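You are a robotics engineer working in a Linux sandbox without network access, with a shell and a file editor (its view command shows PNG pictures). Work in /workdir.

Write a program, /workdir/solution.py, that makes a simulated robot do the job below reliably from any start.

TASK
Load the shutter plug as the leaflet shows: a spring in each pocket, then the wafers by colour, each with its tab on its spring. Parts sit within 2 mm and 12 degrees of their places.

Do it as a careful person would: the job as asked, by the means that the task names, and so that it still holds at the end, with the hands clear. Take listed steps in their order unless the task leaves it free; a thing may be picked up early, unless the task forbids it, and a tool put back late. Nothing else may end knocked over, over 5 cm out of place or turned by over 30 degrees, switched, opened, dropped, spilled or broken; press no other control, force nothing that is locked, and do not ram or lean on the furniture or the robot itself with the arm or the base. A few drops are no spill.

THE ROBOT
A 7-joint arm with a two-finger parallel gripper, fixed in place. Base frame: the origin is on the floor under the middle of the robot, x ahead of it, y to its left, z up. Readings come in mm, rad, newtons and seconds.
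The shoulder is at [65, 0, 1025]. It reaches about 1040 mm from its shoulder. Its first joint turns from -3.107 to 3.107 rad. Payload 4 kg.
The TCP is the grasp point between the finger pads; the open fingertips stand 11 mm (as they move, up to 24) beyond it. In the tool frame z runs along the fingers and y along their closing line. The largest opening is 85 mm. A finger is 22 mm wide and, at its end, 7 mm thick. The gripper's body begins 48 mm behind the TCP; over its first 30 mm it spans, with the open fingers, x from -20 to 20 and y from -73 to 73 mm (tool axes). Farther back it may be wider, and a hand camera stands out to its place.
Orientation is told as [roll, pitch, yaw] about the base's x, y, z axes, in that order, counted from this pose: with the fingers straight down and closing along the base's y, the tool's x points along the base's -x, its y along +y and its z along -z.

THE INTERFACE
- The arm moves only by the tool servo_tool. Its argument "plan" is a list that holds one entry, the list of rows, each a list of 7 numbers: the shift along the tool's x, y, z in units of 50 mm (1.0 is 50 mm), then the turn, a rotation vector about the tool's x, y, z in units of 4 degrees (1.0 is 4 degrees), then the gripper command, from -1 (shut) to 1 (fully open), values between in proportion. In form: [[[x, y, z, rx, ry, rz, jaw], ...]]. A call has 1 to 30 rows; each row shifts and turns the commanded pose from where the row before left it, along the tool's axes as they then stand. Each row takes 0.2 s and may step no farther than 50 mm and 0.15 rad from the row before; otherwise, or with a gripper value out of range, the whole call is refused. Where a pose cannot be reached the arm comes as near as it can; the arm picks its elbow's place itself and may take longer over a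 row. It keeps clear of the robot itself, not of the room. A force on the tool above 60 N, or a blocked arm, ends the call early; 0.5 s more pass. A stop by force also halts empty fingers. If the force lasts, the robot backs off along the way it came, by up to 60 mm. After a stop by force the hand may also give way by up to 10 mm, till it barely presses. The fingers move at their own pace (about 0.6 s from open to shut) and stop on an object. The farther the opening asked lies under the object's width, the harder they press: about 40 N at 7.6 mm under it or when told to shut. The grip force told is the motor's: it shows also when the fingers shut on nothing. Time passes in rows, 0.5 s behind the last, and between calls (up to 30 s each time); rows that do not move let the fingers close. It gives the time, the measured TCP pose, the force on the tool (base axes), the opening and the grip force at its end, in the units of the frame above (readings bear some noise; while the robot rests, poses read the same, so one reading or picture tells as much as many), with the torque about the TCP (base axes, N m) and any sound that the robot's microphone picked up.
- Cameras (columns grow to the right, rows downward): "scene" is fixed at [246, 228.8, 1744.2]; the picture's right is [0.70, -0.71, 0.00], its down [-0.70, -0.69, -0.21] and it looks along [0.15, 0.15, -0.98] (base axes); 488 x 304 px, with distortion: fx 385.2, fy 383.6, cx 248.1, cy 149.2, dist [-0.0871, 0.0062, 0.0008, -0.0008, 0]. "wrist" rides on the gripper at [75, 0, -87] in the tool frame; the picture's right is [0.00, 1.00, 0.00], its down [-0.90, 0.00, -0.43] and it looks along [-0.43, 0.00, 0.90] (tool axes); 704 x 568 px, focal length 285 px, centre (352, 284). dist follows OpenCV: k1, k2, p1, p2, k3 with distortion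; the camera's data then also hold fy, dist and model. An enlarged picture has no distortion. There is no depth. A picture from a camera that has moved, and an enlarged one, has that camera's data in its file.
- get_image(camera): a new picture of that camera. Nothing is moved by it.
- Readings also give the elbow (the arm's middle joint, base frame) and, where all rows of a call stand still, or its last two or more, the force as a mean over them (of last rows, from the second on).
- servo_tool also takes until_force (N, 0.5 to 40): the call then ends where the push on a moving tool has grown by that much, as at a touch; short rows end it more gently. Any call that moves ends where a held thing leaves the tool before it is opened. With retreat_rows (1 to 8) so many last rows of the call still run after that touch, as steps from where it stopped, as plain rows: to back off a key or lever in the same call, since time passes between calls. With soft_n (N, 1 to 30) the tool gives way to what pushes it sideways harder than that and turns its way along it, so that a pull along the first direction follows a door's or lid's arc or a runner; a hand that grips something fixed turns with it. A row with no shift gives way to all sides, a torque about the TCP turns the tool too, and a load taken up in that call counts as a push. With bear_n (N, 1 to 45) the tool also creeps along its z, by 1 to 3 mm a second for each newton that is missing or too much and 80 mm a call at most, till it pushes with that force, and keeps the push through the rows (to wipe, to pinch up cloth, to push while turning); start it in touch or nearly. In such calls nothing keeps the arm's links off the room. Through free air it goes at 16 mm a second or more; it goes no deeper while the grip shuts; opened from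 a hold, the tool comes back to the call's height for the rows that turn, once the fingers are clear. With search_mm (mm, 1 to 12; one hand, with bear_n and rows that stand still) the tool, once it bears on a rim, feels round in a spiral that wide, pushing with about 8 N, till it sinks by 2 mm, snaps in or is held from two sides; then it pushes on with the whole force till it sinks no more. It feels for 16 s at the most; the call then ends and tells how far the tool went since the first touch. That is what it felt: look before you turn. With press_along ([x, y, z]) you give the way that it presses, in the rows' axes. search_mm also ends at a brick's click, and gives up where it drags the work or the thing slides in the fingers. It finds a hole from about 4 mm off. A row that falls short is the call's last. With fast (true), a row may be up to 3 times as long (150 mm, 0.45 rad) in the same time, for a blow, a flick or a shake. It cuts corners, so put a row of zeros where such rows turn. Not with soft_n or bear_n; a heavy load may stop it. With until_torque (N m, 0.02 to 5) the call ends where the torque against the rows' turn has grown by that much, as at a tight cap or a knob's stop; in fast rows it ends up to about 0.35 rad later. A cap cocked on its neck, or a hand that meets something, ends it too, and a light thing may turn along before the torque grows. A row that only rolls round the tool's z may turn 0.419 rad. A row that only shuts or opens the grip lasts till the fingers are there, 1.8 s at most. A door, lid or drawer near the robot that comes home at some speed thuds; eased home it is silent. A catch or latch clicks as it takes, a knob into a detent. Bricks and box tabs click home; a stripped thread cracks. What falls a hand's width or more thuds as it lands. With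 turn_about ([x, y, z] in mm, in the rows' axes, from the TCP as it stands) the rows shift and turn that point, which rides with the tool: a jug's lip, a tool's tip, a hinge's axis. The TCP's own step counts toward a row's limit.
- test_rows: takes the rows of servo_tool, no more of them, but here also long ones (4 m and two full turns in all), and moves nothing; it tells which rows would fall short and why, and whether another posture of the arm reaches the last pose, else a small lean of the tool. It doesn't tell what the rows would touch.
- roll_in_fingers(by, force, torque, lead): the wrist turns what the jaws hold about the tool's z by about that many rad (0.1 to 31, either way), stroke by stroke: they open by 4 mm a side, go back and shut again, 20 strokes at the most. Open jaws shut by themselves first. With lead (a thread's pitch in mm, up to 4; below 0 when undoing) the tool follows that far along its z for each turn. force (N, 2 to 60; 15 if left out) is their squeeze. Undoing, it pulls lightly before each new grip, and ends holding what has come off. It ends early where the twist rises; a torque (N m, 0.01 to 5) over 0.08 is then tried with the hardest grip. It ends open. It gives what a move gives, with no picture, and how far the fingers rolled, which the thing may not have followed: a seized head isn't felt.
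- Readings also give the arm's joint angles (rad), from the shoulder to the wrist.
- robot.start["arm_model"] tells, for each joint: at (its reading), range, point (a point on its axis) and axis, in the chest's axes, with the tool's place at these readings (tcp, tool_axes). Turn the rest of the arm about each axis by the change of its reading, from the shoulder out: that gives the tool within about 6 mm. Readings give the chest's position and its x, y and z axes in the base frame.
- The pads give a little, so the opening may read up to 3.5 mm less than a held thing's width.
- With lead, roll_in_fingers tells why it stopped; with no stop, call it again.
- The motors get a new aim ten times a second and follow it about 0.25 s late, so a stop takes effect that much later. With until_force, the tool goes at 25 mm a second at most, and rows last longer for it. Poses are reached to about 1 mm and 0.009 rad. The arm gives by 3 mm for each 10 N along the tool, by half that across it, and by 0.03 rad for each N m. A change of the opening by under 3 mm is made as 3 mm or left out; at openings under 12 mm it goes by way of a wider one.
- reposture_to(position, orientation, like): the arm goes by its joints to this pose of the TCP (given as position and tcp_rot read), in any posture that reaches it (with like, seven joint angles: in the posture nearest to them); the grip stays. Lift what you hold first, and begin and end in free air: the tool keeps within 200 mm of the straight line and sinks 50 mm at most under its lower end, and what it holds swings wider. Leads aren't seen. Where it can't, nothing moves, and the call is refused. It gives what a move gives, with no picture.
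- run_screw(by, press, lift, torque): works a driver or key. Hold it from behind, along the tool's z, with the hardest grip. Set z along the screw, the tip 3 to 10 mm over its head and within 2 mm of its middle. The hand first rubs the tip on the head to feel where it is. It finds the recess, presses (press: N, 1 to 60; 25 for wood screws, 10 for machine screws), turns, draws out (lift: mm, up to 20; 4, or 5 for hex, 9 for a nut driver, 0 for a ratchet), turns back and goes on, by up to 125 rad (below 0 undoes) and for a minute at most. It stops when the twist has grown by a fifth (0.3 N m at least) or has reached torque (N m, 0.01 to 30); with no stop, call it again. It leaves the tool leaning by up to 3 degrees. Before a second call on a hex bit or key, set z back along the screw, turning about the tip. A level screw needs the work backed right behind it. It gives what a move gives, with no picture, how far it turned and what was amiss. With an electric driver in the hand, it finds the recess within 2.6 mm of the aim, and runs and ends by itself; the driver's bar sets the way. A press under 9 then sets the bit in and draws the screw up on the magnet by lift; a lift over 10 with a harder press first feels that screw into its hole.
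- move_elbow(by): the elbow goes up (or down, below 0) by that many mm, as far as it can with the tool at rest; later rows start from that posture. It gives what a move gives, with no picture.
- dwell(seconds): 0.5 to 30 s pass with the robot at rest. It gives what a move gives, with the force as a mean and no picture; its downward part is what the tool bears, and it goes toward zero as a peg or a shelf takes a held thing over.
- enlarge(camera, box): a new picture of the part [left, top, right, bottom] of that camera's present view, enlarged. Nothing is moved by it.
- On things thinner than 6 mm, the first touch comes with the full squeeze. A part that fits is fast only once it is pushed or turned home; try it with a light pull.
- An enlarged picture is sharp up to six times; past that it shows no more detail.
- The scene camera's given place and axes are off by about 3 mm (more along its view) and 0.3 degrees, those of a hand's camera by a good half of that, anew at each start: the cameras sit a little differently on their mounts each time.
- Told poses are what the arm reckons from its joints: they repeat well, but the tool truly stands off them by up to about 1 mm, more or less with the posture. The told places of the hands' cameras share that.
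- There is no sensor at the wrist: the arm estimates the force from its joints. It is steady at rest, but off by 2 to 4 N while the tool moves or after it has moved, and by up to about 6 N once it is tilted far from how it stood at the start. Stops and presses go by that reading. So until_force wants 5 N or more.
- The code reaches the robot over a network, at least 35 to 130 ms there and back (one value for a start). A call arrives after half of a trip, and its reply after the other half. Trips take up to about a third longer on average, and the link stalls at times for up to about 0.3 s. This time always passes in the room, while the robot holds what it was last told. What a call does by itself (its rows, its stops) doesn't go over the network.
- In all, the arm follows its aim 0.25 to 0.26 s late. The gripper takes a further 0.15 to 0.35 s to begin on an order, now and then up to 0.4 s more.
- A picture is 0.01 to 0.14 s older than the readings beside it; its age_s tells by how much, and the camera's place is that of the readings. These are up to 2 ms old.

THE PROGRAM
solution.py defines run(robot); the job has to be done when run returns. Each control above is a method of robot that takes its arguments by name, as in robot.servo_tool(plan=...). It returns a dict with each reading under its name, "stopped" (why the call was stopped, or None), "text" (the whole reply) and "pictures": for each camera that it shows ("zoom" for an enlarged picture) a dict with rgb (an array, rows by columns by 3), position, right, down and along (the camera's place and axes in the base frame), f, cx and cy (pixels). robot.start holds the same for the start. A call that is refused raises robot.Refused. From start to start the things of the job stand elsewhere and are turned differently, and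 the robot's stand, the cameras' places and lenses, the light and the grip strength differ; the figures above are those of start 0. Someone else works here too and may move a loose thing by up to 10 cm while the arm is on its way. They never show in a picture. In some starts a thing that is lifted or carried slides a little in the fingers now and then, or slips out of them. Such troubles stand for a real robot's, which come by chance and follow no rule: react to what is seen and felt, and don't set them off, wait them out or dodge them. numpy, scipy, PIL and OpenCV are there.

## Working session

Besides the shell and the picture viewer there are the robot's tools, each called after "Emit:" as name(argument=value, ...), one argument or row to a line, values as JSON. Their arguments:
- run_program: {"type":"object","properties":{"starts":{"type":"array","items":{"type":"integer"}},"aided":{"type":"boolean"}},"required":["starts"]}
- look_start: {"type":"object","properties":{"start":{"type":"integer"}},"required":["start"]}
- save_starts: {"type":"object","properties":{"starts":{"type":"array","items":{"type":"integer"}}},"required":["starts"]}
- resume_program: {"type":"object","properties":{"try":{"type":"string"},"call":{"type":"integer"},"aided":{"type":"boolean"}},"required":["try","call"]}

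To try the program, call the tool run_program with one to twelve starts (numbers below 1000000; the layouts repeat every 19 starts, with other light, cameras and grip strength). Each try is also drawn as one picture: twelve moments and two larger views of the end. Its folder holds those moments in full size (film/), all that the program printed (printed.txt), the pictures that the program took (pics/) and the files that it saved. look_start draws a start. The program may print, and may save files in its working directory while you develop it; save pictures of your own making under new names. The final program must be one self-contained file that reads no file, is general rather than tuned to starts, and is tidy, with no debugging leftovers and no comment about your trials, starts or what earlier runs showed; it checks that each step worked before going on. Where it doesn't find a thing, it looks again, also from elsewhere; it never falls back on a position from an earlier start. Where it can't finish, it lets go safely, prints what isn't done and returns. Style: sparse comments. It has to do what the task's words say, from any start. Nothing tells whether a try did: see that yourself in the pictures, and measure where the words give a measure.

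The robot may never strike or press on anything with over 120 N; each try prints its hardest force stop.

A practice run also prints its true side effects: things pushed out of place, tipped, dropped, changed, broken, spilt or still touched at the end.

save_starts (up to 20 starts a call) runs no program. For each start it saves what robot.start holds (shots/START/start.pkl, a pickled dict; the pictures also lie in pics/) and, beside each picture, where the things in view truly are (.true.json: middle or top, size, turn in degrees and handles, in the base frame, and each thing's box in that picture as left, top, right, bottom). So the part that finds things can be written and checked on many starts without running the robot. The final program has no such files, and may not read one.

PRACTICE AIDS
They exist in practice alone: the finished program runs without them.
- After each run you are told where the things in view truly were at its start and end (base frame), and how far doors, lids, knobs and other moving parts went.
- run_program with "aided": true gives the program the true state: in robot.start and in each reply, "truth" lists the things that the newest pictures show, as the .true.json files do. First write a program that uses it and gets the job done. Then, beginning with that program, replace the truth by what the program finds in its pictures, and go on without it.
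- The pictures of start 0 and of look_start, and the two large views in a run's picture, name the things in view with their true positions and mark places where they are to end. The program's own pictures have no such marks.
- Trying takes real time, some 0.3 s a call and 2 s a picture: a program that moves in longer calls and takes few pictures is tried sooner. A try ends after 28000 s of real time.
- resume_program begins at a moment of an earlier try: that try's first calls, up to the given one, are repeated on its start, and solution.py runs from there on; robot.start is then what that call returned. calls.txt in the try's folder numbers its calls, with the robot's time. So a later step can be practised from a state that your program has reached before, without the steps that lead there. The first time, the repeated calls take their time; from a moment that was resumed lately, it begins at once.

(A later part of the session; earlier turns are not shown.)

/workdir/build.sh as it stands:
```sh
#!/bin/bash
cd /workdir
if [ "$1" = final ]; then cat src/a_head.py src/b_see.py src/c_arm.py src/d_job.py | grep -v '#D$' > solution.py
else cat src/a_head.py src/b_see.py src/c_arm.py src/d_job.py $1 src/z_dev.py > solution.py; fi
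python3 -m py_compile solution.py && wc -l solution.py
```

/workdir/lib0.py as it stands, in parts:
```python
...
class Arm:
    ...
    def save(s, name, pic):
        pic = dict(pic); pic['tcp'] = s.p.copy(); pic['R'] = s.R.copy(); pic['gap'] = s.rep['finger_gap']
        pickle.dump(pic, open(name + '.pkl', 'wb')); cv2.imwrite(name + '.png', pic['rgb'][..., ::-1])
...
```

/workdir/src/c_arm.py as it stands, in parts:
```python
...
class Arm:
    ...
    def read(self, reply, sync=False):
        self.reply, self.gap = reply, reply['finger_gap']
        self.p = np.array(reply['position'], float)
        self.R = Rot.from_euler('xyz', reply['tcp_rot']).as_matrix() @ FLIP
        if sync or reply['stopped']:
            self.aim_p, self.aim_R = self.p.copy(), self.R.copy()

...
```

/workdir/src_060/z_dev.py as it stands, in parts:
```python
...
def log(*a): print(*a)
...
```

Emit:
run_program(
  starts=[101,103,106,108,110,113,115,118,120,122,123,124],
)

```text
start 101: the program ran to its end; ended at 1347 s after 798 calls; force stops 0; side effects: none; picture: runs/069_start101/film.png
truly, at the start (base frame, mm): wafer spring middle [404.0, 448.0, 746.0], turned 2.0 degrees; copper wafer middle [577.0, 134.0, 763.0], turned -61.0 degrees; steel wafer middle [550.0, 183.0, 763.0], turned -61.0 degrees; copper wafer middle [564.0, 159.0, 763.0], turned -61.0 degrees; brass wafer middle [509.0, 256.0, 763.0], turned -61.0 degrees; wafer holder middle [542.0, 194.0, 749.0], turned -61.0 degrees; shutter plug middle [601.0, 354.0, 776.0], turned -45.0 degrees; spring holder middle [460.0, 453.0, 750.0], turned -45.0 degrees
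truly, at the end (base frame, mm): copper wafer middle [577.0, 134.0, 763.0], turned -61.0 degrees; brass wafer middle [522.0, 232.0, 763.0], turned -61.0 degrees; wafer spring middle [541.0, 303.0, 742.0], turned 14.0 degrees; steel wafer middle [550.0, 183.0, 763.0], turned -61.0 degrees; steel wafer middle [536.0, 207.0, 763.0], turned -61.0 degrees; copper wafer middle [564.0, 159.0, 763.0], turned -61.0 degrees; brass wafer middle [509.0, 256.0, 763.0], turned -61.0 degrees; spring holder middle [460.0, 453.0, 750.0], turned -45.0 degrees; shutter plug middle [601.0, 354.0, 776.0], turned -45.0 degrees; wafer holder middle [542.0, 194.0, 749.0], turned -61.0 degrees

start 103: the program ran to its end; ended at 1447 s after 866 calls; force stops 0; side effects: none; picture: runs/069_start103/film.png
truly, at the start (base frame, mm): copper wafer middle [621.0, 317.0, 763.0], turned -13.0 degrees; brass wafer middle [512.0, 342.0, 763.0], turned -13.0 degrees; steel wafer middle [567.0, 329.0, 763.0], turned -13.0 degrees; steel wafer middle [539.0, 336.0, 763.0], turned -13.0 degrees; copper wafer middle [594.0, 323.0, 763.0], turned -13.0 degrees
truly, at the end (base frame, mm): copper wafer middle [621.0, 317.0, 763.0], turned -13.0 degrees; wafer spring middle [361.0, 423.0, 762.0], turned -34.0 degrees; brass wafer middle [512.0, 342.0, 763.0], turned -13.0 degrees; steel wafer middle [567.0, 329.0, 763.0], turned -13.0 degrees; wafer spring middle [385.0, 432.0, 746.0], turned -179.0 degrees; steel wafer middle [539.0, 336.0, 763.0], turned -13.0 degrees; wafer spring middle [427.0, 352.0, 746.0], turned 102.0 degrees; copper wafer middle [594.0, 323.0, 763.0], turned -13.0 degrees; wafer spring middle [419.0, 627.0, 746.0], turned 29.0 degrees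; brass wafer middle [485.0, 348.0, 763.0], turned -13.0 degrees; spring holder middle [388.0, 405.0, 750.0], turned -34.0 degrees; shutter plug middle [530.0, 495.0, 776.0], turned -45.0 degrees; wafer holder middle [553.0, 331.0, 749.0], turned -13.0 degrees; leaflet middle [622.0, 702.0, 873.0], turned -55.0 degrees

start 106: the program ran to its end; ended at 1385 s after 824 calls; force stops 0; side effects: lp spring5 on the floor; picture: runs/069_start106/film.png
truly, at the start (base frame, mm): copper wafer middle [522.0, 134.0, 763.0], turned -18.0 degrees; wafer spring middle [269.0, 457.0, 746.0], turned -172.0 degrees; steel wafer middle [468.0, 151.0, 763.0], turned -18.0 degrees; wafer spring middle [345.0, 406.0, 746.0], turned -172.0 degrees; copper wafer middle [495.0, 143.0, 763.0], turned -18.0 degrees; brass wafer middle [388.0, 177.0, 763.0], turned -18.0 degrees; wafer holder middle [455.0, 154.0, 749.0], turned -18.0 degrees; shutter plug middle [424.0, 389.0, 776.0], turned -45.0 degrees
truly, at the end (base frame, mm): copper wafer middle [522.0, 134.0, 763.0], turned -18.0 degrees; brass wafer middle [415.0, 168.0, 763.0], turned -18.0 degrees; steel wafer middle [468.0, 151.0, 763.0], turned -18.0 degrees; steel wafer middle [442.0, 160.0, 763.0], turned -18.0 degrees; copper wafer middle [495.0, 143.0, 763.0], turned -18.0 degrees; brass wafer middle [388.0, 177.0, 763.0], turned -18.0 degrees; shutter plug middle [424.0, 389.0, 776.0], turned -45.0 degrees; spring holder middle [283.0, 488.0, 750.0], turned -45.0 degrees; wafer holder middle [455.0, 154.0, 749.0], turned -18.0 degrees

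start 108: the program ran to its end; ended at 1308 s after 761 calls; force stops 0; side effects: none; picture: runs/069_start108/film.png
truly, at the start (base frame, mm): brass wafer middle [558.0, 290.0, 763.0], turned -76.0 degrees; wafer spring middle [254.0, 414.0, 746.0], turned -50.0 degrees; steel wafer middle [565.0, 263.0, 763.0], turned -76.0 degrees; wafer spring middle [269.0, 373.0, 746.0], turned 161.0 degrees; wafer spring middle [324.0, 419.0, 746.0], turned -4.0 degrees; brass wafer middle [551.0, 317.0, 763.0], turned -76.0 degrees; wafer holder middle [567.0, 249.0, 749.0], turned -76.0 degrees; shutter plug middle [424.0, 389.0, 776.0], turned -45.0 degrees
truly, at the end (base frame, mm): wafer spring middle [237.0, 502.0, 742.0], turned 54.0 degrees; wafer spring middle [407.0, 275.0, 742.0], turned 43.0 degrees; wafer spring middle [375.0, 390.0, 742.0], turned -136.0 degrees; spring holder middle [283.0, 488.0, 750.0], turned -45.0 degrees; shutter plug middle [424.0, 389.0, 776.0], turned -45.0 degrees

start 110: the program ran to its end; ended at 1407 s after 852 calls; force stops 0; side effects: none; picture: runs/069_start110/film.png
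truly, at the start (base frame, mm): copper wafer middle [494.0, 129.0, 763.0], turned -31.0 degrees; brass wafer middle [398.0, 187.0, 763.0], turned -31.0 degrees; wafer spring middle [337.0, 493.0, 746.0], turned 49.0 degrees; steel wafer middle [446.0, 158.0, 763.0], turned -31.0 degrees; wafer spring middle [309.0, 411.0, 746.0], turned 70.0 degrees; steel wafer middle [422.0, 173.0, 763.0], turned -31.0 degrees; wafer spring middle [301.0, 387.0, 746.0], turned -99.0 degrees; copper wafer middle [470.0, 144.0, 763.0], turned -31.0 degrees; brass wafer middle [374.0, 202.0, 763.0], turned -31.0 degrees; shutter plug middle [460.0, 354.0, 776.0], turned -45.0 degrees; wafer holder middle [433.0, 164.0, 749.0], turned -31.0 degrees; leaflet middle [551.0, 513.0, 873.0], turned -48.0 degrees; spring holder middle [318.0, 453.0, 750.0], turned -45.0 degrees
truly, at the end (base frame, mm): copper wafer middle [494.0, 129.0, 763.0], turned -31.0 degrees; wafer spring middle [399.0, 363.0, 742.0], turned -169.0 degrees; brass wafer middle [398.0, 187.0, 763.0], turned -31.0 degrees; wafer spring middle [416.0, 321.0, 742.0], turned 124.0 degrees; steel wafer middle [446.0, 158.0, 763.0], turned -31.0 degrees; wafer spring middle [509.0, 239.0, 742.0], turned -9.0 degrees; steel wafer middle [422.0, 173.0, 763.0], turned -31.0 degrees; copper wafer middle [470.0, 144.0, 763.0], turned -31.0 degrees; brass wafer middle [374.0, 202.0, 763.0], turned -31.0 degrees; shutter plug middle [460.0, 354.0, 776.0], turned -45.0 degrees; spring holder middle [318.0, 453.0, 750.0], turned -45.0 degrees; wafer holder middle [433.0, 164.0, 749.0], turned -31.0 degrees; leaflet middle [551.0, 513.0, 873.0], turned -48.0 degrees

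start 113: the program ran to its end; ended at 1363 s after 819 calls; force stops 0; side effects: none; picture: runs/069_start113/film.png
truly, at the start (base frame, mm): copper wafer middle [569.0, 274.0, 763.0], turned -28.0 degrees; brass wafer middle [470.0, 327.0, 763.0], turned -28.0 degrees; steel wafer middle [519.0, 301.0, 763.0], turned -28.0 degrees; steel wafer middle [495.0, 314.0, 763.0], turned -28.0 degrees; copper wafer middle [544.0, 287.0, 763.0], turned -28.0 degrees; brass wafer middle [445.0, 340.0, 763.0], turned -28.0 degrees; spring holder middle [318.0, 594.0, 750.0], turned -45.0 degrees; shutter plug middle [460.0, 495.0, 776.0], turned -45.0 degrees
truly, at the end (base frame, mm): copper wafer middle [569.0, 274.0, 763.0], turned -28.0 degrees; wafer spring middle [223.0, 639.0, 746.0], turned 162.0 degrees; brass wafer middle [470.0, 327.0, 763.0], turned -28.0 degrees; steel wafer middle [519.0, 301.0, 763.0], turned -28.0 degrees; steel wafer middle [495.0, 314.0, 763.0], turned -28.0 degrees; copper wafer middle [544.0, 287.0, 763.0], turned -28.0 degrees; brass wafer middle [445.0, 340.0, 763.0], turned -28.0 degrees; shutter plug middle [460.0, 495.0, 776.0], turned -45.0 degrees; spring holder middle [318.0, 594.0, 750.0], turned -45.0 degrees; wafer holder middle [506.0, 306.0, 749.0], turned -28.0 degrees

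start 115: the program ran to its end; ended at 1325 s after 810 calls; force stops 0; side effects: none; picture: runs/069_start115/film.png
truly, at the start (base frame, mm): brass wafer middle [490.0, 280.0, 763.0], turned -65.0 degrees; steel wafer middle [514.0, 229.0, 763.0], turned -65.0 degrees; steel wafer middle [502.0, 254.0, 763.0], turned -65.0 degrees; copper wafer middle [526.0, 204.0, 763.0], turned -65.0 degrees; brass wafer middle [478.0, 305.0, 763.0], turned -65.0 degrees; shutter plug middle [460.0, 424.0, 776.0], turned -45.0 degrees; spring holder middle [318.0, 523.0, 750.0], turned -45.0 degrees; wafer holder middle [507.0, 241.0, 749.0], turned -65.0 degrees
truly, at the end (base frame, mm): wafer spring middle [228.0, 544.0, 746.0], turned -117.0 degrees; copper wafer middle [538.0, 178.0, 763.0], turned -65.0 degrees; brass wafer middle [490.0, 280.0, 763.0], turned -65.0 degrees; steel wafer middle [514.0, 229.0, 763.0], turned -65.0 degrees; wafer spring middle [336.0, 241.0, 742.0], turned 38.0 degrees; steel wafer middle [502.0, 254.0, 763.0], turned -65.0 degrees; copper wafer middle [526.0, 204.0, 763.0], turned -65.0 degrees; brass wafer middle [478.0, 305.0, 763.0], turned -65.0 degrees; shutter plug middle [460.0, 424.0, 776.0], turned -45.0 degrees; wafer holder middle [507.0, 241.0, 749.0], turned -65.0 degrees; spring holder middle [318.0, 523.0, 750.0], turned -45.0 degrees

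start 118: the program ran to its end; ended at 1373 s after 801 calls; force stops 0; side effects: none; picture: runs/069_start118/film.png
truly, at the start (base frame, mm): copper wafer middle [494.0, 148.0, 763.0], turned -44.0 degrees; brass wafer middle [413.0, 225.0, 763.0], turned -44.0 degrees; steel wafer middle [453.0, 187.0, 763.0], turned -44.0 degrees; copper wafer middle [474.0, 167.0, 763.0], turned -44.0 degrees; brass wafer middle [393.0, 245.0, 763.0], turned -44.0 degrees; spring holder middle [305.0, 450.0, 750.0], turned -47.0 degrees
truly, at the end (base frame, mm): wafer spring middle [254.0, 471.0, 746.0], turned 26.0 degrees; copper wafer middle [494.0, 148.0, 763.0], turned -44.0 degrees; brass wafer middle [413.0, 225.0, 763.0], turned -44.0 degrees; wafer spring middle [385.0, 344.0, 742.0], turned -144.0 degrees; steel wafer middle [453.0, 187.0, 763.0], turned -44.0 degrees; steel wafer middle [433.0, 206.0, 763.0], turned -44.0 degrees; copper wafer middle [474.0, 167.0, 763.0], turned -44.0 degrees; brass wafer middle [393.0, 245.0, 763.0], turned -44.0 degrees; wafer holder middle [442.0, 195.0, 749.0], turned -44.0 degrees; shutter plug middle [460.0, 354.0, 776.0], turned -45.0 degrees; spring holder middle [305.0, 450.0, 750.0], turned -47.0 degrees

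start 120: the program ran to its end; ended at 1407 s after 846 calls; force stops 0; side effects: none; picture: runs/069_start120/film.png
truly, at the start (base frame, mm): 
truly, at the end (base frame, mm): copper wafer middle [577.0, 134.0, 763.0], turned -61.0 degrees; brass wafer middle [522.0, 232.0, 763.0], turned -61.0 degrees; steel wafer middle [550.0, 183.0, 763.0], turned -61.0 degrees; steel wafer middle [536.0, 207.0, 763.0], turned -61.0 degrees; copper wafer middle [564.0, 159.0, 763.0], turned -61.0 degrees; brass wafer middle [509.0, 256.0, 763.0], turned -61.0 degrees; spring holder middle [460.0, 453.0, 750.0], turned -45.0 degrees; shutter plug middle [601.0, 354.0, 776.0], turned -45.0 degrees; wafer holder middle [542.0, 194.0, 749.0], turned -61.0 degrees

start 122: the program ran to its end; ended at 1327 s after 812 calls; force stops 0; side effects: none; picture: runs/069_start122/film.png
truly, at the start (base frame, mm): wafer spring middle [271.0, 677.0, 746.0], turned 120.0 degrees; copper wafer middle [621.0, 317.0, 763.0], turned -13.0 degrees; brass wafer middle [512.0, 342.0, 763.0], turned -13.0 degrees; steel wafer middle [567.0, 329.0, 763.0], turned -13.0 degrees; steel wafer middle [539.0, 336.0, 763.0], turned -13.0 degrees; copper wafer middle [594.0, 323.0, 763.0], turned -13.0 degrees; brass wafer middle [485.0, 348.0, 763.0], turned -13.0 degrees; spring holder middle [388.0, 405.0, 750.0], turned -34.0 degrees; wafer holder middle [553.0, 331.0, 749.0], turned -13.0 degrees; shutter plug middle [530.0, 495.0, 776.0], turned -45.0 degrees
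truly, at the end (base frame, mm): copper wafer middle [621.0, 317.0, 763.0], turned -13.0 degrees; wafer spring middle [361.0, 423.0, 762.0], turned -33.0 degrees; brass wafer middle [512.0, 342.0, 763.0], turned -13.0 degrees; steel wafer middle [567.0, 329.0, 763.0], turned -13.0 degrees; steel wafer middle [539.0, 336.0, 763.0], turned -13.0 degrees; copper wafer middle [594.0, 323.0, 763.0], turned -13.0 degrees; wafer spring middle [419.0, 627.0, 746.0], turned 29.0 degrees; brass wafer middle [485.0, 348.0, 763.0], turned -13.0 degrees; spring holder middle [388.0, 404.0, 750.0], turned -33.0 degrees; shutter plug middle [530.0, 495.0, 776.0], turned -45.0 degrees; wafer holder middle [553.0, 331.0, 749.0], turned -13.0 degrees; leaflet middle [622.0, 702.0, 873.0], turned -55.0 degrees

start 123: the program ran to its end; ended at 1411 s after 868 calls; force stops 0; side effects: lp spring5 on the floor; picture: runs/069_start123/film.png
truly, at the start (base frame, mm): copper wafer middle [546.0, 269.0, 763.0], turned -39.0 degrees; steel wafer middle [502.0, 304.0, 763.0], turned -39.0 degrees; copper wafer middle [524.0, 286.0, 763.0], turned -39.0 degrees; brass wafer middle [437.0, 356.0, 763.0], turned -39.0 degrees
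truly, at the end (base frame, mm): copper wafer middle [546.0, 269.0, 763.0], turned -39.0 degrees; wafer spring middle [250.0, 631.0, 746.0], turned -49.0 degrees; brass wafer middle [458.0, 339.0, 763.0], turned -39.0 degrees; steel wafer middle [502.0, 304.0, 763.0], turned -39.0 degrees; wafer spring middle [319.0, 537.0, 746.0], turned -118.0 degrees; steel wafer middle [480.0, 321.0, 763.0], turned -39.0 degrees; copper wafer middle [524.0, 286.0, 763.0], turned -39.0 degrees; brass wafer middle [437.0, 356.0, 763.0], turned -39.0 degrees; wafer holder middle [490.0, 312.0, 749.0], turned -39.0 degrees; shutter plug middle [495.0, 460.0, 776.0], turned -45.0 degrees; spring holder middle [354.0, 559.0, 750.0], turned -45.0 degrees

start 124: the program ran to its end; ended at 1403 s after 828 calls; force stops 0; side effects: none; picture: runs/069_start124/film.png
truly, at the start (base frame, mm): copper wafer middle [697.0, 199.0, 763.0], turned -42.0 degrees; brass wafer middle [614.0, 275.0, 763.0], turned -42.0 degrees; steel wafer middle [655.0, 237.0, 763.0], turned -42.0 degrees; steel wafer middle [635.0, 256.0, 763.0], turned -42.0 degrees; copper wafer middle [676.0, 218.0, 763.0], turned -42.0 degrees; brass wafer middle [593.0, 293.0, 763.0], turned -42.0 degrees; spring holder middle [354.0, 488.0, 750.0], turned -45.0 degrees; shutter plug middle [495.0, 389.0, 776.0], turned -45.0 degrees
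truly, at the end (base frame, mm): wafer spring middle [256.0, 492.0, 746.0], turned 28.0 degrees; copper wafer middle [697.0, 199.0, 763.0], turned -42.0 degrees; wafer spring middle [375.0, 518.0, 746.0], turned 9.0 degrees; brass wafer middle [614.0, 275.0, 763.0], turned -42.0 degrees; steel wafer middle [655.0, 237.0, 763.0], turned -42.0 degrees; steel wafer middle [635.0, 256.0, 763.0], turned -42.0 degrees; copper wafer middle [676.0, 218.0, 763.0], turned -42.0 degrees; brass wafer middle [593.0, 293.0, 763.0], turned -42.0 degrees; shutter plug middle [495.0, 389.0, 776.0], turned -45.0 degrees; spring holder middle [354.0, 488.0, 750.0], turned -45.0 degrees; leaflet middle [597.0, 523.0, 873.0], turned -48.0 degrees; wafer holder middle [644.0, 245.0, 749.0], turned -42.0 degrees
```

```bash
cd /workdir; cat runs/069_start*/log.txt | grep "^RESULT" | sort | uniq -c; cat runs/069_start*/log.txt | grep "flat held" | awk '{print int($3+0.5)}' | sort -n | uniq -c;  cat runs/069_start*/log.txt | grep "corner held" | awk '{print int($3+0.5)}' | sort -n | uniq -c; cat > /tmp/miss.py <<'E'
import glob,collections,sys,re
from PIL import Image, ImageDraw
fs=[]
for f in sorted(glob.glob(f'runs/{sys.argv[1]}_start*/log.txt')):
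    last=None; g=None; d=f[:-8]
    L=open(f).read().split('\n')
    for i,l in enumerate(L):
        for k in ('held [','flat held','corner held'):
            if l.startswith(k): last=l
        if l.startswith('MISSED'):
            print(f[9:17], i, last, '|', l[7:50], l[l.index(' [')+1:][:28])
            if 'do not hold' in l and last.startswith('flat'): fs.append(f'{d}/'+re.search(r'v\d+_\w+',L[i-3]).group(0)+'.png')
            if 'do not hold' in l and last.startswith('corner'): fs.append(f'{d}/'+re.search(r'v\d+_\w+',L[i-4]).group(0)+'.png')
W=Image.new('RGB',(440*4,355*((len(fs)+3)//4)))
for i,f in enumerate(fs[:12]):
    im=Image.open(f).resize((440,355)); ImageDraw.Draw(im).text((3,3),f,fill='red'); W.paste(im,(440*(i%4),355*(i//4)))
W.save('/tmp/m.png')
E
python3 /tmp/miss.py 069
```

```text
      1 RESULT gone
      1 RESULT lying
    107 RESULT standing
      1 5
      4 6
    112 11
    112 4
start101 162 held [ 7.64 -0.   30.04] 4.0 | stopped in row 14: the held thing left the  [ 502.8  299.  1030.4] 0.0 [
start101 266 held [ 7.26  0.   30.25] 4.0 | stopped in row 14: the held thing left the  [ 486.2  320.1 1030.4] 0.0 [
start101 332 held [ 7.76 -0.   30.66] 4.0 | stopped in row 20: the held thing left the  [ 535.8  289.9 1045.3] 0.0 [
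start103 329 held [ 7.83  0.   30.96] 4.1 | stopped in row 17: the held thing left the  [ 439.7  435.1 1039.6] 0.0 [
start106 86 flat held 5.5 [-0.1   0.12 -0.12] | the fingers do not hold the part [334.2 311 [334.2 311.1 764.5] 5.5 [0.4
start108 23 held [ 7.31  0.   30.14] 4.2 | stopped in row 3: the held thing left the t [361.9 317.9 805.2] 0.0 [0.5
start108 54 flat held 4.9 [ 1.26 -0.6  -0.16] | the fingers do not hold the part [364.8 315 [364.8 315.8 763.9] 4.9 [0.7
start108 69 held [ 7.2   0.   30.58] 4.2 | stopped in row 3: the held thing left the t [275.  367.7 908.5] 0.0 [0.5
start108 216 corner held 4.2 | stopped in row 8: the held thing left the t [396.2 283.2 788.1] 0.0 [0.1
start108 271 corner held 4.2 | stopped in row 12: the held thing left the  [349.5 246.1 791.1] 0.0 [0.3
start108 288 held [ 7.41 -0.   30.34] 4.2 | stopped in row 5: the held thing left the t [209.7 512.7 966.3] 0.0 [1.3
start110 22 held [ 7.38 -0.   30.4 ] 4.1 | stopped in row 18: the held thing left the  [ 393.9  296.5 1048.7] 0.0 [
start110 128 held [ 7.19  0.   31.2 ] 4.1 | stopped in row 1: the held thing left the t [514.1 227.3 819. ] 0.0 [0.1
start110 246 held [ 7.28  0.   30.9 ] 4.1 | stopped in row 10: the held thing left the  [ 352.3  261.5 1020.9] 0.0 [
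start110 260 held [ 6.93 -0.   29.54] 4.1 | stopped in row 3: the held thing left the t [252.2 348.4 765.4] 0.0 [1.9
start110 323 held [ 7.86  0.   30.43] 4.1 | stopped in row 18: the held thing left the  [ 386.8  285.2 1045.4] 0.0 [
start115 228 flat held 6.1 [ 0.12 -0.33 -0.56] | the fingers do not hold the part [386.9 280 [386.9 280.9 764. ] 6.1 [0.7
start118 411 flat held 5.5 [ 0.61 -0.12  0.86] | the fingers do not hold the part [310.5 274 [310.5 274.6 764.2] 5.5 [0.3
start122 316 corner held 4.1 | stopped in row 7: the held thing left the t [444.7 463.2 781.6] 0.0 [1.5
start122 382 held [ 7.34 -0.   30.64] 4.1 | stopped in row 4: the held thing left the t [476.1 382.5 991.1] 0.0 [0.6
start122 398 held [ 7.01  0.   30.49] 4.1 | stopped in row 15: the held thing left the  [519.3 248.7 839.5] 0.0 [0.1
start123 38 flat held 5.9 [0.28 1.09 0.77] | the fingers do not hold the part [344.7 381 [344.7 381.6 764.2] 5.9 [1.0
```

View /tmp/m.png

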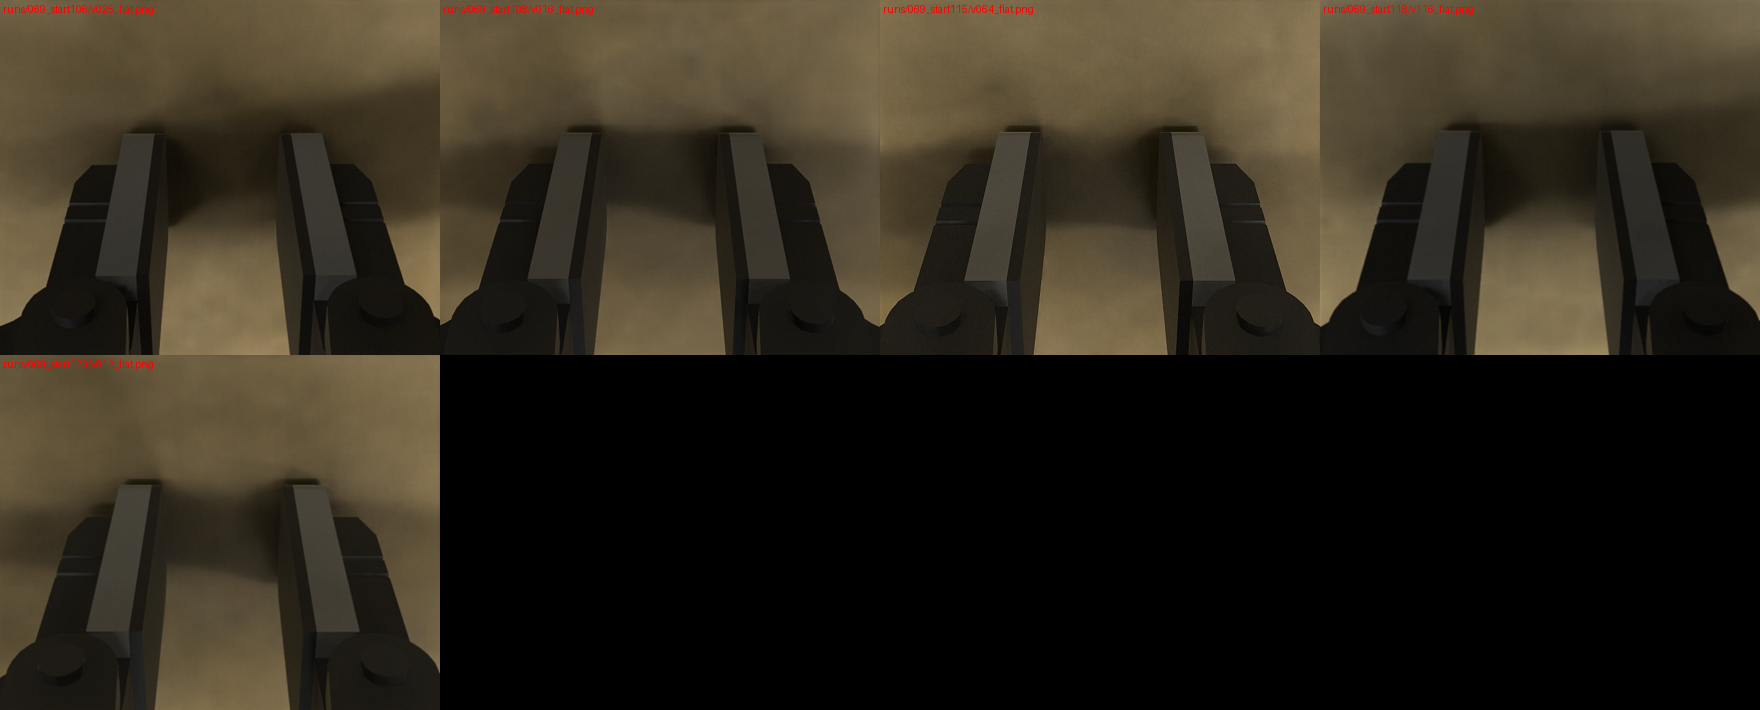

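```bash
cd /workdir && ./build.sh final && awk 'length>120' solution.py; grep -n "log(\|tag(\|traceback\|pickle\|open(\|sys\." solution.py; python3 -m pyflakes solution.py 2>&1 | head; python3 - <<'E'
import ast,re
s=open('/workdir/solution.py').read(); t=ast.parse(s)
names=[n.name for n in ast.walk(t) if isinstance(n,(ast.FunctionDef,ast.ClassDef))]
for n in t.body:
    if isinstance(n,ast.Assign):
        for x in ast.walk(n.targets[0]):
            if isinstance(x,ast.Name): names.append(x.id)
print([n for n in set(names) if len(re.findall(r'\b'+n+r'\b',s))<2])
E
grep -n "#" solution.py; rm -rf src_069; cp -r src src_069; cp solution.py final_069.py; diff final_060.py final_069.py
```

```text
1711 solution.py
87:    img = np.log((view.grey if light is None else light) + 12)
201:    return np.log((rgb[..., 0] + 4) / (rgb[..., 2] + 4))
245:    green = np.uint8(128 + 100 * np.log((flat.rgb[..., 1] + 4) / (flat.rgb[..., 0] + 4)).clip(-1, 1))
281:    _, cell, yaw = best_turn(-np.log(flat.grey + 12), slot_pattern, range(0, 180, 3), 24, flat.res,
314:        green = np.log((rgb[..., 1] + 4) / (rgb[..., 0] + 4) * self.neutral[0] / self.neutral[1])
352:    img = np.log(blur(flat.rgb[..., 2], 0.8) + 12)
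391:    img = np.log(flat.grey + 12)
454:    r, g, b = np.log((np.asarray(rgb) + 3) / (np.asarray(neutral) + 3))
464:    bright = np.log((flat.rgb + 8) / (neutral + 8)).max(2).clip(0, 0.4)
484:    tab *= np.log((ends + 8) / (neutral + 8)).max() < 0.35
518:        img = np.log(blur(flat.rgb, 2) + 12)
python3.13: No module named pyflakes
['run']
478:    # The tab shifts the outline toward one edge of the rack.
697:            # Turn the way round that keeps the last joint in its range.
1160:        # The pads have to cover the spring's middle, or they squeeze it out.
1383:                # A wafer that seems to lie a little under its support lies on it.
1409:        # Above its tip a finger grows thicker.
1433:                # The narrow ends slip from under the fingertips unless these reach well past them.
1594:                # It stands on the spring, which a stroke toward the pocket sets upright.
1614:            # Drawing its top toward the tab levers its foot off the pocket's floor.
798a799,806
>     def touch_floor(self, step, offset, floor, slack=3):
>         """Brings a point of the tool down on a floor of about known height; a touch that comes early is tried again."""
>         self.touch(step, 12)
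>         if self.at(offset)[2] > floor + 1.2:
>             self.touch(step, 12)
>         if self.at(offset)[2] > floor + slack:
>             raise Missed('something is in the way of the fingers')
> 
854a863
> PAST_MIDDLE, LEAN_BACK = 1.3, -9.0
1041c1050,1051
<         things = flat.wider_than(self.wood.other(flat), 8) | (self.wood.metal(flat) > 0.8)
---
>         large = flat.wider_than(self.wood.other(flat), 8)
>         things = large | (self.wood.metal(flat) > 0.8)
1044a1055
>         knuckle_room = room_map(flat, large & ((flat.points - self.plug) @ rz(self.yaw)[:, 1] > self.front + 5))
1045a1057
>         knuckles = np.array([(u, v, 0) for u in range(-110, -59, 10) for v in (-32, 32)])
1050c1062
<             point, R = place[0], down(place[1], LEAN)
---
>             point, level, R = place[0], down(place[1]), down(place[1], LEAN)
1052,1053c1064,1066
<             return (min(room(point + hand @ down(place[1]).T).min(), 30) + 0.2 * min(y - self.front, 75)
<                     - 0.03 * np.hypot(x, y + 90) - 10 * max(stretch(point - R @ CORNER, R) - REACH + 5, 0))
---
>             clear = min(room(point + hand @ level.T).min(), knuckle_room(point + knuckles @ level.T).min(), 30)
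>             return (clear + 0.2 * min(y - self.front, 75) - 0.03 * np.hypot(x, y + 90)
>                     - 10 * max(stretch(point - R @ CORNER, R) - REACH + 5, 0))
1110c1123
<         arm.touch((0, 0, 2), 12)
---
>         arm.touch_floor((0, 0, 2), held, floor, 3 if floor == self.bench else 5)
1123c1136
<         arm.touch((-2, 0, 1), 12)
---
>         arm.touch_floor((-2, 0, 1), CORNER, self.bench)
1138c1151
<             self.set_down(place, self.take_standing(view, point, floor, lean), self.arm.yaw(), lean)
---
>             self.set_down(place, self.take_standing(view, point, floor, lean), heading, lean)
1147,1149c1160,1163
<         self.take_by_corner(middle - 0.8 * down(heading)[:, 0], heading, 4)
<         foot = CORNER + R.T @ (6.3 * down(heading)[:, 0] + 2 * UP)
<         self.set_down(place, foot, heading, -13, False)
---
>         # The pads have to cover the spring's middle, or they squeeze it out.
>         self.take_by_corner(middle + PAST_MIDDLE * down(heading)[:, 0], heading, 4)
>         foot = CORNER + R.T @ ((5.5 - PAST_MIDDLE) * down(heading)[:, 0] + 2 * UP)
>         self.set_down(place, foot, heading, LEAN_BACK, False)
1288a1303
>             arm.unwind()
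```

Emit:
run_program(
  starts=[2000,2001,2002,2003,2004,2005,2006,2007,2008,2009,2010,2011],
)

```text
start 2000: the program ran to its end; ended at 878 s after 538 calls; force stops 0; side effects: none; picture: runs/070_start2000/film.png
truly, at the start (base frame, mm): 
truly, at the end (base frame, mm): wafer spring middle [569.0, 468.0, 778.0], turned 1.0 degrees; copper wafer middle [574.0, 454.0, 778.0], turned -45.0 degrees; wafer spring middle [572.0, 443.0, 778.0], turned 61.0 degrees; brass wafer middle [576.0, 447.0, 779.0], turned 135.0 degrees; wafer spring middle [578.0, 458.0, 778.0], turned 25.0 degrees; steel wafer middle [567.0, 456.0, 778.0], turned 135.0 degrees; wafer spring middle [562.0, 452.0, 778.0], turned 119.0 degrees; steel wafer middle [564.0, 463.0, 778.0], turned -45.0 degrees; wafer spring middle [560.0, 477.0, 778.0], turned 30.0 degrees; copper wafer middle [555.0, 472.0, 778.0], turned -45.0 degrees; wafer spring middle [553.0, 461.0, 778.0], turned 59.0 degrees; brass wafer middle [558.0, 466.0, 778.0], turned 135.0 degrees; shutter plug middle [566.0, 459.0, 776.0], turned -45.0 degrees; wafer holder middle [630.0, 305.0, 749.0], turned -23.0 degrees; spring holder middle [424.0, 559.0, 750.0], turned -45.0 degrees
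Done: six springs and six wafers are in.

start 2001: the program ran to its end; ended at 1849 s after 1106 calls; force stops 0; side effects: none; picture: runs/070_start2001/film.png
truly, at the start (base frame, mm): brass wafer middle [522.0, 232.0, 763.0], turned -61.0 degrees; brass wafer middle [509.0, 256.0, 763.0], turned -61.0 degrees; wafer holder middle [542.0, 194.0, 749.0], turned -61.0 degrees; shutter plug middle [601.0, 354.0, 776.0], turned -45.0 degrees
truly, at the end (base frame, mm): wafer spring middle [607.0, 337.0, 778.0], turned 7.0 degrees; copper wafer middle [609.0, 348.0, 779.0], turned -44.0 degrees; wafer spring middle [598.0, 346.0, 778.0], turned 152.0 degrees; brass wafer middle [612.0, 341.0, 779.0], turned 137.0 degrees; wafer spring middle [613.0, 353.0, 778.0], turned -68.0 degrees; steel wafer middle [602.0, 351.0, 778.0], turned 134.0 degrees; wafer spring middle [604.0, 361.0, 778.0], turned -3.0 degrees; steel wafer middle [600.0, 357.0, 778.0], turned -45.0 degrees; wafer spring middle [595.0, 371.0, 778.0], turned 33.0 degrees; copper wafer middle [590.0, 366.0, 778.0], turned -45.0 degrees; wafer spring middle [589.0, 355.0, 778.0], turned 60.0 degrees; brass wafer middle [593.0, 360.0, 778.0], turned 135.0 degrees; wafer holder middle [543.0, 192.0, 749.0], turned -61.0 degrees; shutter plug middle [601.0, 353.0, 776.0], turned -45.0 degrees; spring holder middle [460.0, 453.0, 750.0], turned -45.0 degrees
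Trying again: stopped in row 8: the held thing left the tool; the commanded pose is now the measured one
Trying again: stopped in row 10: the held thing left the tool; the commanded pose is now the measured one
Trying again: stopped in row 22: the held thing left the tool; the commanded pose is now the measured one
Trying again: stopped in row 9: the held thing left the tool; the commanded pose is now the measured one
Trying again: the fingers do not hold the wafer
Trying again: stopped in row 1: the held thing left the tool; the commanded pose is now the measured one
Trying again: stopped in row 3: the held thing left the tool; the commanded pose is now the measured one
Trying again: stopped in row 5: the held thing left the tool; the commanded pose is now the measured one
Trying again: stopped in row 10: the held thing left the tool; the commanded pose is now the measured one
Done: six springs and six wafers are in.

start 2002: the program ran to its end; ended at 678 s after 419 calls; force stops 0; side effects: none; picture: runs/070_start2002/film.png
truly, at the start (base frame, mm): copper wafer middle [476.0, 252.0, 763.0], turned -48.0 degrees; brass wafer middle [401.0, 335.0, 763.0], turned -48.0 degrees; steel wafer middle [438.0, 293.0, 763.0], turned -48.0 degrees; steel wafer middle [420.0, 314.0, 763.0], turned -48.0 degrees; copper wafer middle [457.0, 272.0, 763.0], turned -48.0 degrees; brass wafer middle [382.0, 356.0, 763.0], turned -48.0 degrees; spring holder middle [354.0, 559.0, 750.0], turned -45.0 degrees; wafer holder middle [428.0, 303.0, 749.0], turned -48.0 degrees; shutter plug middle [495.0, 460.0, 776.0], turned -45.0 degrees
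truly, at the end (base frame, mm): wafer spring middle [506.0, 459.0, 778.0], turned 130.0 degrees; copper wafer middle [502.0, 455.0, 779.0], turned -45.0 degrees; wafer spring middle [497.0, 468.0, 778.0], turned 117.0 degrees; brass wafer middle [505.0, 448.0, 779.0], turned 136.0 degrees; wafer spring middle [482.0, 462.0, 778.0], turned -179.0 degrees; steel wafer middle [495.0, 458.0, 778.0], turned 135.0 degrees; wafer spring middle [491.0, 453.0, 778.0], turned -28.0 degrees; steel wafer middle [493.0, 464.0, 778.0], turned -44.0 degrees; wafer spring middle [488.0, 478.0, 778.0], turned 128.0 degrees; copper wafer middle [484.0, 473.0, 778.0], turned -45.0 degrees; wafer spring middle [500.0, 444.0, 778.0], turned 28.0 degrees; brass wafer middle [486.0, 467.0, 778.0], turned 135.0 degrees; wafer holder middle [428.0, 303.0, 749.0], turned -48.0 degrees; shutter plug middle [494.0, 460.0, 776.0], turned -45.0 degrees; leaflet middle [669.0, 514.0, 873.0], turned -38.0 degrees; spring holder middle [354.0, 559.0, 750.0], turned -45.0 degrees
Done: six springs and six wafers are in.

start 2003: the program ran to its end; ended at 875 s after 541 calls; force stops 0; side effects: none; picture: runs/070_start2003/film.png
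truly, at the start (base frame, mm): brass wafer middle [512.0, 342.0, 763.0], turned -13.0 degrees; steel wafer middle [539.0, 336.0, 763.0], turned -13.0 degrees; brass wafer middle [485.0, 348.0, 763.0], turned -13.0 degrees; spring holder middle [388.0, 405.0, 750.0], turned -34.0 degrees
truly, at the end (base frame, mm): wafer spring middle [524.0, 512.0, 778.0], turned 121.0 degrees; copper wafer middle [538.0, 489.0, 779.0], turned -45.0 degrees; wafer spring middle [536.0, 478.0, 778.0], turned -180.0 degrees; brass wafer middle [541.0, 483.0, 778.0], turned 135.0 degrees; wafer spring middle [534.0, 503.0, 778.0], turned -62.0 degrees; steel wafer middle [532.0, 492.0, 778.0], turned 135.0 degrees; wafer spring middle [542.0, 494.0, 778.0], turned 79.0 degrees; steel wafer middle [529.0, 499.0, 778.0], turned -45.0 degrees; wafer spring middle [518.0, 497.0, 778.0], turned 165.0 degrees; copper wafer middle [520.0, 508.0, 778.0], turned -45.0 degrees; wafer spring middle [527.0, 487.0, 778.0], turned -89.0 degrees; brass wafer middle [522.0, 501.0, 778.0], turned 135.0 degrees; wafer holder middle [552.0, 331.0, 749.0], turned -13.0 degrees; shutter plug middle [530.0, 495.0, 776.0], turned -45.0 degrees; spring holder middle [384.0, 407.0, 750.0], turned -34.0 degrees; leaflet middle [622.0, 702.0, 873.0], turned -55.0 degrees
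Trying again: stopped in row 3: the held thing left the tool; the commanded pose is now the measured one
Done: six springs and six wafers are in.

start 2004: the program ran to its end; ended at 704 s after 415 calls; force stops 0; side effects: none; picture: runs/070_start2004/film.png
truly, at the start (base frame, mm): steel wafer middle [502.0, 304.0, 763.0], turned -39.0 degrees; wafer holder middle [490.0, 312.0, 749.0], turned -39.0 degrees
truly, at the end (base frame, mm): wafer spring middle [506.0, 460.0, 778.0], turned 121.0 degrees; copper wafer middle [501.0, 455.0, 778.0], turned -45.0 degrees; wafer spring middle [481.0, 463.0, 778.0], turned -58.0 degrees; brass wafer middle [504.0, 449.0, 778.0], turned 135.0 degrees; wafer spring middle [499.0, 444.0, 778.0], turned -52.0 degrees; steel wafer middle [494.0, 458.0, 779.0], turned 135.0 degrees; wafer spring middle [490.0, 453.0, 778.0], turned -115.0 degrees; steel wafer middle [492.0, 464.0, 779.0], turned -45.0 degrees; wafer spring middle [496.0, 469.0, 778.0], turned -91.0 degrees; copper wafer middle [483.0, 474.0, 778.0], turned -45.0 degrees; wafer spring middle [488.0, 478.0, 778.0], turned -20.0 degrees; brass wafer middle [485.0, 467.0, 779.0], turned 135.0 degrees; wafer holder middle [490.0, 311.0, 749.0], turned -39.0 degrees; shutter plug middle [493.0, 461.0, 776.0], turned -45.0 degrees; spring holder middle [354.0, 559.0, 750.0], turned -45.0 degrees
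Done: six springs and six wafers are in.

start 2005: the program ran to its end; ended at 716 s after 439 calls; force stops 0; side effects: none; picture: runs/070_start2005/film.png
truly, at the start (base frame, mm): wafer spring middle [256.0, 492.0, 746.0], turned 28.0 degrees
truly, at the end (base frame, mm): wafer spring middle [482.0, 391.0, 778.0], turned 33.0 degrees; copper wafer middle [502.0, 384.0, 778.0], turned -45.0 degrees; wafer spring middle [497.0, 398.0, 778.0], turned -14.0 degrees; brass wafer middle [505.0, 377.0, 778.0], turned 135.0 degrees; wafer spring middle [507.0, 389.0, 778.0], turned 60.0 degrees; steel wafer middle [496.0, 387.0, 778.0], turned 135.0 degrees; wafer spring middle [500.0, 373.0, 778.0], turned 178.0 degrees; steel wafer middle [493.0, 393.0, 778.0], turned -45.0 degrees; wafer spring middle [491.0, 382.0, 778.0], turned 35.0 degrees; copper wafer middle [484.0, 402.0, 778.0], turned -45.0 degrees; wafer spring middle [488.0, 407.0, 778.0], turned 80.0 degrees; brass wafer middle [486.0, 395.0, 778.0], turned 135.0 degrees; shutter plug middle [494.0, 389.0, 776.0], turned -45.0 degrees; wafer holder middle [644.0, 245.0, 749.0], turned -43.0 degrees; leaflet middle [597.0, 523.0, 873.0], turned -48.0 degrees; spring holder middle [354.0, 488.0, 750.0], turned -45.0 degrees
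Done: six springs and six wafers are in.

start 2006: the program ran to its end; ended at 753 s after 443 calls; force stops 0; side effects: none; picture: runs/070_start2006/film.png
truly, at the start (base frame, mm): spring holder middle [283.0, 488.0, 750.0], turned -45.0 degrees
truly, at the end (base frame, mm): wafer spring middle [429.0, 373.0, 778.0], turned 61.0 degrees; copper wafer middle [431.0, 384.0, 778.0], turned -45.0 degrees; wafer spring middle [420.0, 382.0, 778.0], turned 147.0 degrees; brass wafer middle [434.0, 377.0, 778.0], turned 135.0 degrees; wafer spring middle [436.0, 389.0, 778.0], turned -102.0 degrees; steel wafer middle [425.0, 387.0, 778.0], turned 135.0 degrees; wafer spring middle [411.0, 391.0, 778.0], turned 83.0 degrees; steel wafer middle [422.0, 393.0, 778.0], turned -45.0 degrees; wafer spring middle [427.0, 398.0, 778.0], turned -130.0 degrees; copper wafer middle [413.0, 402.0, 778.0], turned -45.0 degrees; wafer spring middle [418.0, 407.0, 778.0], turned -18.0 degrees; brass wafer middle [416.0, 396.0, 778.0], turned 135.0 degrees; shutter plug middle [424.0, 390.0, 776.0], turned -45.0 degrees; wafer holder middle [455.0, 154.0, 749.0], turned -18.0 degrees; spring holder middle [283.0, 488.0, 750.0], turned -45.0 degrees; leaflet middle [565.0, 588.0, 873.0], turned -53.0 degrees
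Done: six springs and six wafers are in.

start 2007: the program ran to its end; ended at 1685 s after 1008 calls; force stops 0; side effects: none; picture: runs/070_start2007/film.png
truly, at the start (base frame, mm): spring holder middle [389.0, 453.0, 750.0], turned -45.0 degrees
truly, at the end (base frame, mm): copper wafer middle [668.0, 127.0, 763.0], turned -28.0 degrees; brass wafer middle [570.0, 180.0, 763.0], turned -28.0 degrees; steel wafer middle [619.0, 154.0, 763.0], turned -28.0 degrees; steel wafer middle [450.0, 272.0, 751.0], turned -135.0 degrees; wafer holder middle [606.0, 159.0, 749.0], turned -28.0 degrees
Trying again: stopped in row 3: the held thing left the tool; the commanded pose is now the measured one
Trying again: stopped in row 9: the held thing left the tool; the commanded pose is now the measured one
Trying again: stopped in row 6: the held thing left the tool; the commanded pose is now the measured one
Trying again: stopped in row 6: the held thing left the tool; the commanded pose is now the measured one
Trying again: the fingers do not hold the part
Trying again: stopped in row 3: the held thing left the tool; the commanded pose is now the measured one
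Trying again: stopped in row 5: the held thing left the tool; the commanded pose is now the measured one
Not done (no further spring was found). Counted from the blue end, springs [3] and wafers [3, 4, 5, 6] are not in.

start 2008: the program ran to its end; ended at 668 s after 410 calls; force stops 0; side effects: none; picture: runs/070_start2008/film.png
truly, at the start (base frame, mm): copper wafer middle [585.0, 181.0, 763.0], turned -76.0 degrees; brass wafer middle [558.0, 290.0, 763.0], turned -76.0 degrees; steel wafer middle [572.0, 236.0, 763.0], turned -76.0 degrees; steel wafer middle [565.0, 263.0, 763.0], turned -76.0 degrees; copper wafer middle [578.0, 208.0, 763.0], turned -76.0 degrees; brass wafer middle [551.0, 317.0, 763.0], turned -76.0 degrees; wafer holder middle [567.0, 249.0, 749.0], turned -76.0 degrees
truly, at the end (base frame, mm): wafer spring middle [412.0, 390.0, 778.0], turned 59.0 degrees; copper wafer middle [432.0, 383.0, 778.0], turned -45.0 degrees; wafer spring middle [437.0, 388.0, 778.0], turned 90.0 degrees; brass wafer middle [435.0, 377.0, 779.0], turned 135.0 degrees; wafer spring middle [430.0, 372.0, 778.0], turned -63.0 degrees; steel wafer middle [426.0, 386.0, 778.0], turned 135.0 degrees; wafer spring middle [428.0, 397.0, 778.0], turned -172.0 degrees; steel wafer middle [423.0, 392.0, 778.0], turned -45.0 degrees; wafer spring middle [421.0, 381.0, 778.0], turned 157.0 degrees; copper wafer middle [414.0, 401.0, 778.0], turned -45.0 degrees; wafer spring middle [418.0, 406.0, 778.0], turned -3.0 degrees; brass wafer middle [416.0, 395.0, 778.0], turned 135.0 degrees; shutter plug middle [424.0, 389.0, 776.0], turned -45.0 degrees; wafer holder middle [566.0, 249.0, 749.0], turned -76.0 degrees; spring holder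 middle [283.0, 488.0, 750.0], turned -45.0 degrees; leaflet middle [611.0, 517.0, 873.0], turned -48.0 degrees
Done: six springs and six wafers are in.

start 2009: the program ran to its end; ended at 778 s after 484 calls; force stops 0; side effects: none; picture: runs/070_start2009/film.png
truly, at the start (base frame, mm): spring holder middle [319.0, 456.0, 750.0], turned -45.0 degrees; shutter plug middle [460.0, 354.0, 776.0], turned -45.0 degrees; wafer holder middle [440.0, 221.0, 749.0], turned -29.0 degrees; leaflet middle [584.0, 556.0, 873.0], turned -43.0 degrees
truly, at the end (base frame, mm): wafer spring middle [455.0, 347.0, 778.0], turned -155.0 degrees; copper wafer middle [466.0, 349.0, 778.0], turned -45.0 degrees; wafer spring middle [465.0, 337.0, 778.0], turned -31.0 degrees; brass wafer middle [469.0, 342.0, 779.0], turned 135.0 degrees; wafer spring middle [446.0, 356.0, 778.0], turned -90.0 degrees; steel wafer middle [460.0, 351.0, 778.0], turned 135.0 degrees; wafer spring middle [462.0, 363.0, 778.0], turned 30.0 degrees; steel wafer middle [457.0, 358.0, 778.0], turned -45.0 degrees; wafer spring middle [453.0, 372.0, 778.0], turned 147.0 degrees; copper wafer middle [448.0, 367.0, 778.0], turned -45.0 degrees; wafer spring middle [471.0, 353.0, 778.0], turned -105.0 degrees; brass wafer middle [451.0, 361.0, 778.0], turned 135.0 degrees; wafer holder middle [440.0, 221.0, 749.0], turned -29.0 degrees; shutter plug middle [459.0, 354.0, 776.0], turned -45.0 degrees; spring holder middle [319.0, 456.0, 750.0], turned -45.0 degrees; leaflet middle [584.0, 556.0, 873.0], turned -43.0 degrees
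Trying again: stopped in row 1: the held thing left the tool; the commanded pose is now the measured one
Done: six springs and six wafers are in.

start 2010: the program ran to its end; ended at 869 s after 532 calls; force stops 0; side effects: none; picture: runs/070_start2010/film.png
truly, at the start (base frame, mm): copper wafer middle [494.0, 129.0, 763.0], turned -31.0 degrees; brass wafer middle [398.0, 187.0, 763.0], turned -31.0 degrees; steel wafer middle [446.0, 158.0, 763.0], turned -31.0 degrees; steel wafer middle [422.0, 173.0, 763.0], turned -31.0 degrees; copper wafer middle [470.0, 144.0, 763.0], turned -31.0 degrees; brass wafer middle [374.0, 202.0, 763.0], turned -31.0 degrees; spring holder middle [318.0, 453.0, 750.0], turned -45.0 degrees; shutter plug middle [460.0, 354.0, 776.0], turned -45.0 degrees; leaflet middle [551.0, 513.0, 873.0], turned -48.0 degrees; wafer holder middle [433.0, 164.0, 749.0], turned -31.0 degrees
truly, at the end (base frame, mm): wafer spring middle [463.0, 361.0, 778.0], turned -109.0 degrees; copper wafer middle [467.0, 348.0, 779.0], turned -45.0 degrees; wafer spring middle [472.0, 352.0, 778.0], turned -178.0 degrees; brass wafer middle [470.0, 341.0, 778.0], turned 134.0 degrees; wafer spring middle [465.0, 336.0, 778.0], turned -56.0 degrees; steel wafer middle [461.0, 350.0, 778.0], turned 135.0 degrees; wafer spring middle [454.0, 371.0, 778.0], turned 94.0 degrees; steel wafer middle [458.0, 357.0, 778.0], turned -45.0 degrees; wafer spring middle [456.0, 346.0, 778.0], turned -92.0 degrees; copper wafer middle [449.0, 366.0, 778.0], turned -45.0 degrees; wafer spring middle [447.0, 355.0, 778.0], turned 165.0 degrees; brass wafer middle [452.0, 360.0, 778.0], turned 135.0 degrees; wafer holder middle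 [433.0, 165.0, 749.0], turned -31.0 degrees; shutter plug middle [460.0, 353.0, 776.0], turned -45.0 degrees; leaflet middle [551.0, 513.0, 873.0], turned -48.0 degrees; spring holder middle [319.0, 453.0, 750.0], turned -45.0 degrees
Trying again: stopped in row 3: the held thing left the tool; the commanded pose is now the measured one
Trying again: stopped in row 8: the held thing left the tool; the commanded pose is now the measured one
Done: six springs and six wafers are in.

start 2011: the program ran to its end; ended at 940 s after 567 calls; force stops 0; side effects: none; picture: runs/070_start2011/film.png
truly, at the start (base frame, mm): brass wafer middle [634.0, 398.0, 763.0], turned -43.0 degrees; steel wafer middle [654.0, 379.0, 763.0], turned -43.0 degrees; brass wafer middle [613.0, 417.0, 763.0], turned -43.0 degrees; spring holder middle [309.0, 372.0, 750.0], turned -41.0 degrees; shutter plug middle [460.0, 424.0, 776.0], turned -45.0 degrees
truly, at the end (base frame, mm): wafer spring middle [471.0, 424.0, 778.0], turned 116.0 degrees; copper wafer middle [467.0, 419.0, 779.0], turned -45.0 degrees; wafer spring middle [462.0, 433.0, 778.0], turned 135.0 degrees; brass wafer middle [469.0, 413.0, 778.0], turned 136.0 degrees; wafer spring middle [446.0, 426.0, 778.0], turned 101.0 degrees; steel wafer middle [460.0, 422.0, 778.0], turned 135.0 degrees; wafer spring middle [453.0, 442.0, 778.0], turned -64.0 degrees; steel wafer middle [457.0, 428.0, 778.0], turned -45.0 degrees; wafer spring middle [455.0, 417.0, 778.0], turned 120.0 degrees; copper wafer middle [448.0, 437.0, 778.0], turned -45.0 degrees; wafer spring middle [465.0, 408.0, 778.0], turned 58.0 degrees; brass wafer middle [451.0, 431.0, 778.0], turned 135.0 degrees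; shutter plug middle [459.0, 425.0, 776.0], turned -45.0 degrees; spring holder middle [309.0, 372.0, 750.0], turned -41.0 degrees; wafer holder middle [663.0, 369.0, 749.0], turned -43.0 degrees
Trying again: the fingers do not hold the part
Done: six springs and six wafers are in.
```

```bash
cd /workdir && ls runs/070_start2007/pics | wc -l; ls runs/070_start2007/pics | head -5; head -5 runs/070_start2007/calls.txt; grep -n "left the tool" runs/070_start2007/calls.txt | cut -c1-200
```

```text
410
000_scene.json
000_scene.png
000_wrist.json
000_wrist.png
001_wrist.json
1 0.1 s get_image
2 0.2 s get_image
3 4.8 s servo_tool
4 5.0 s enlarge
5 7.8 s servo_tool
```

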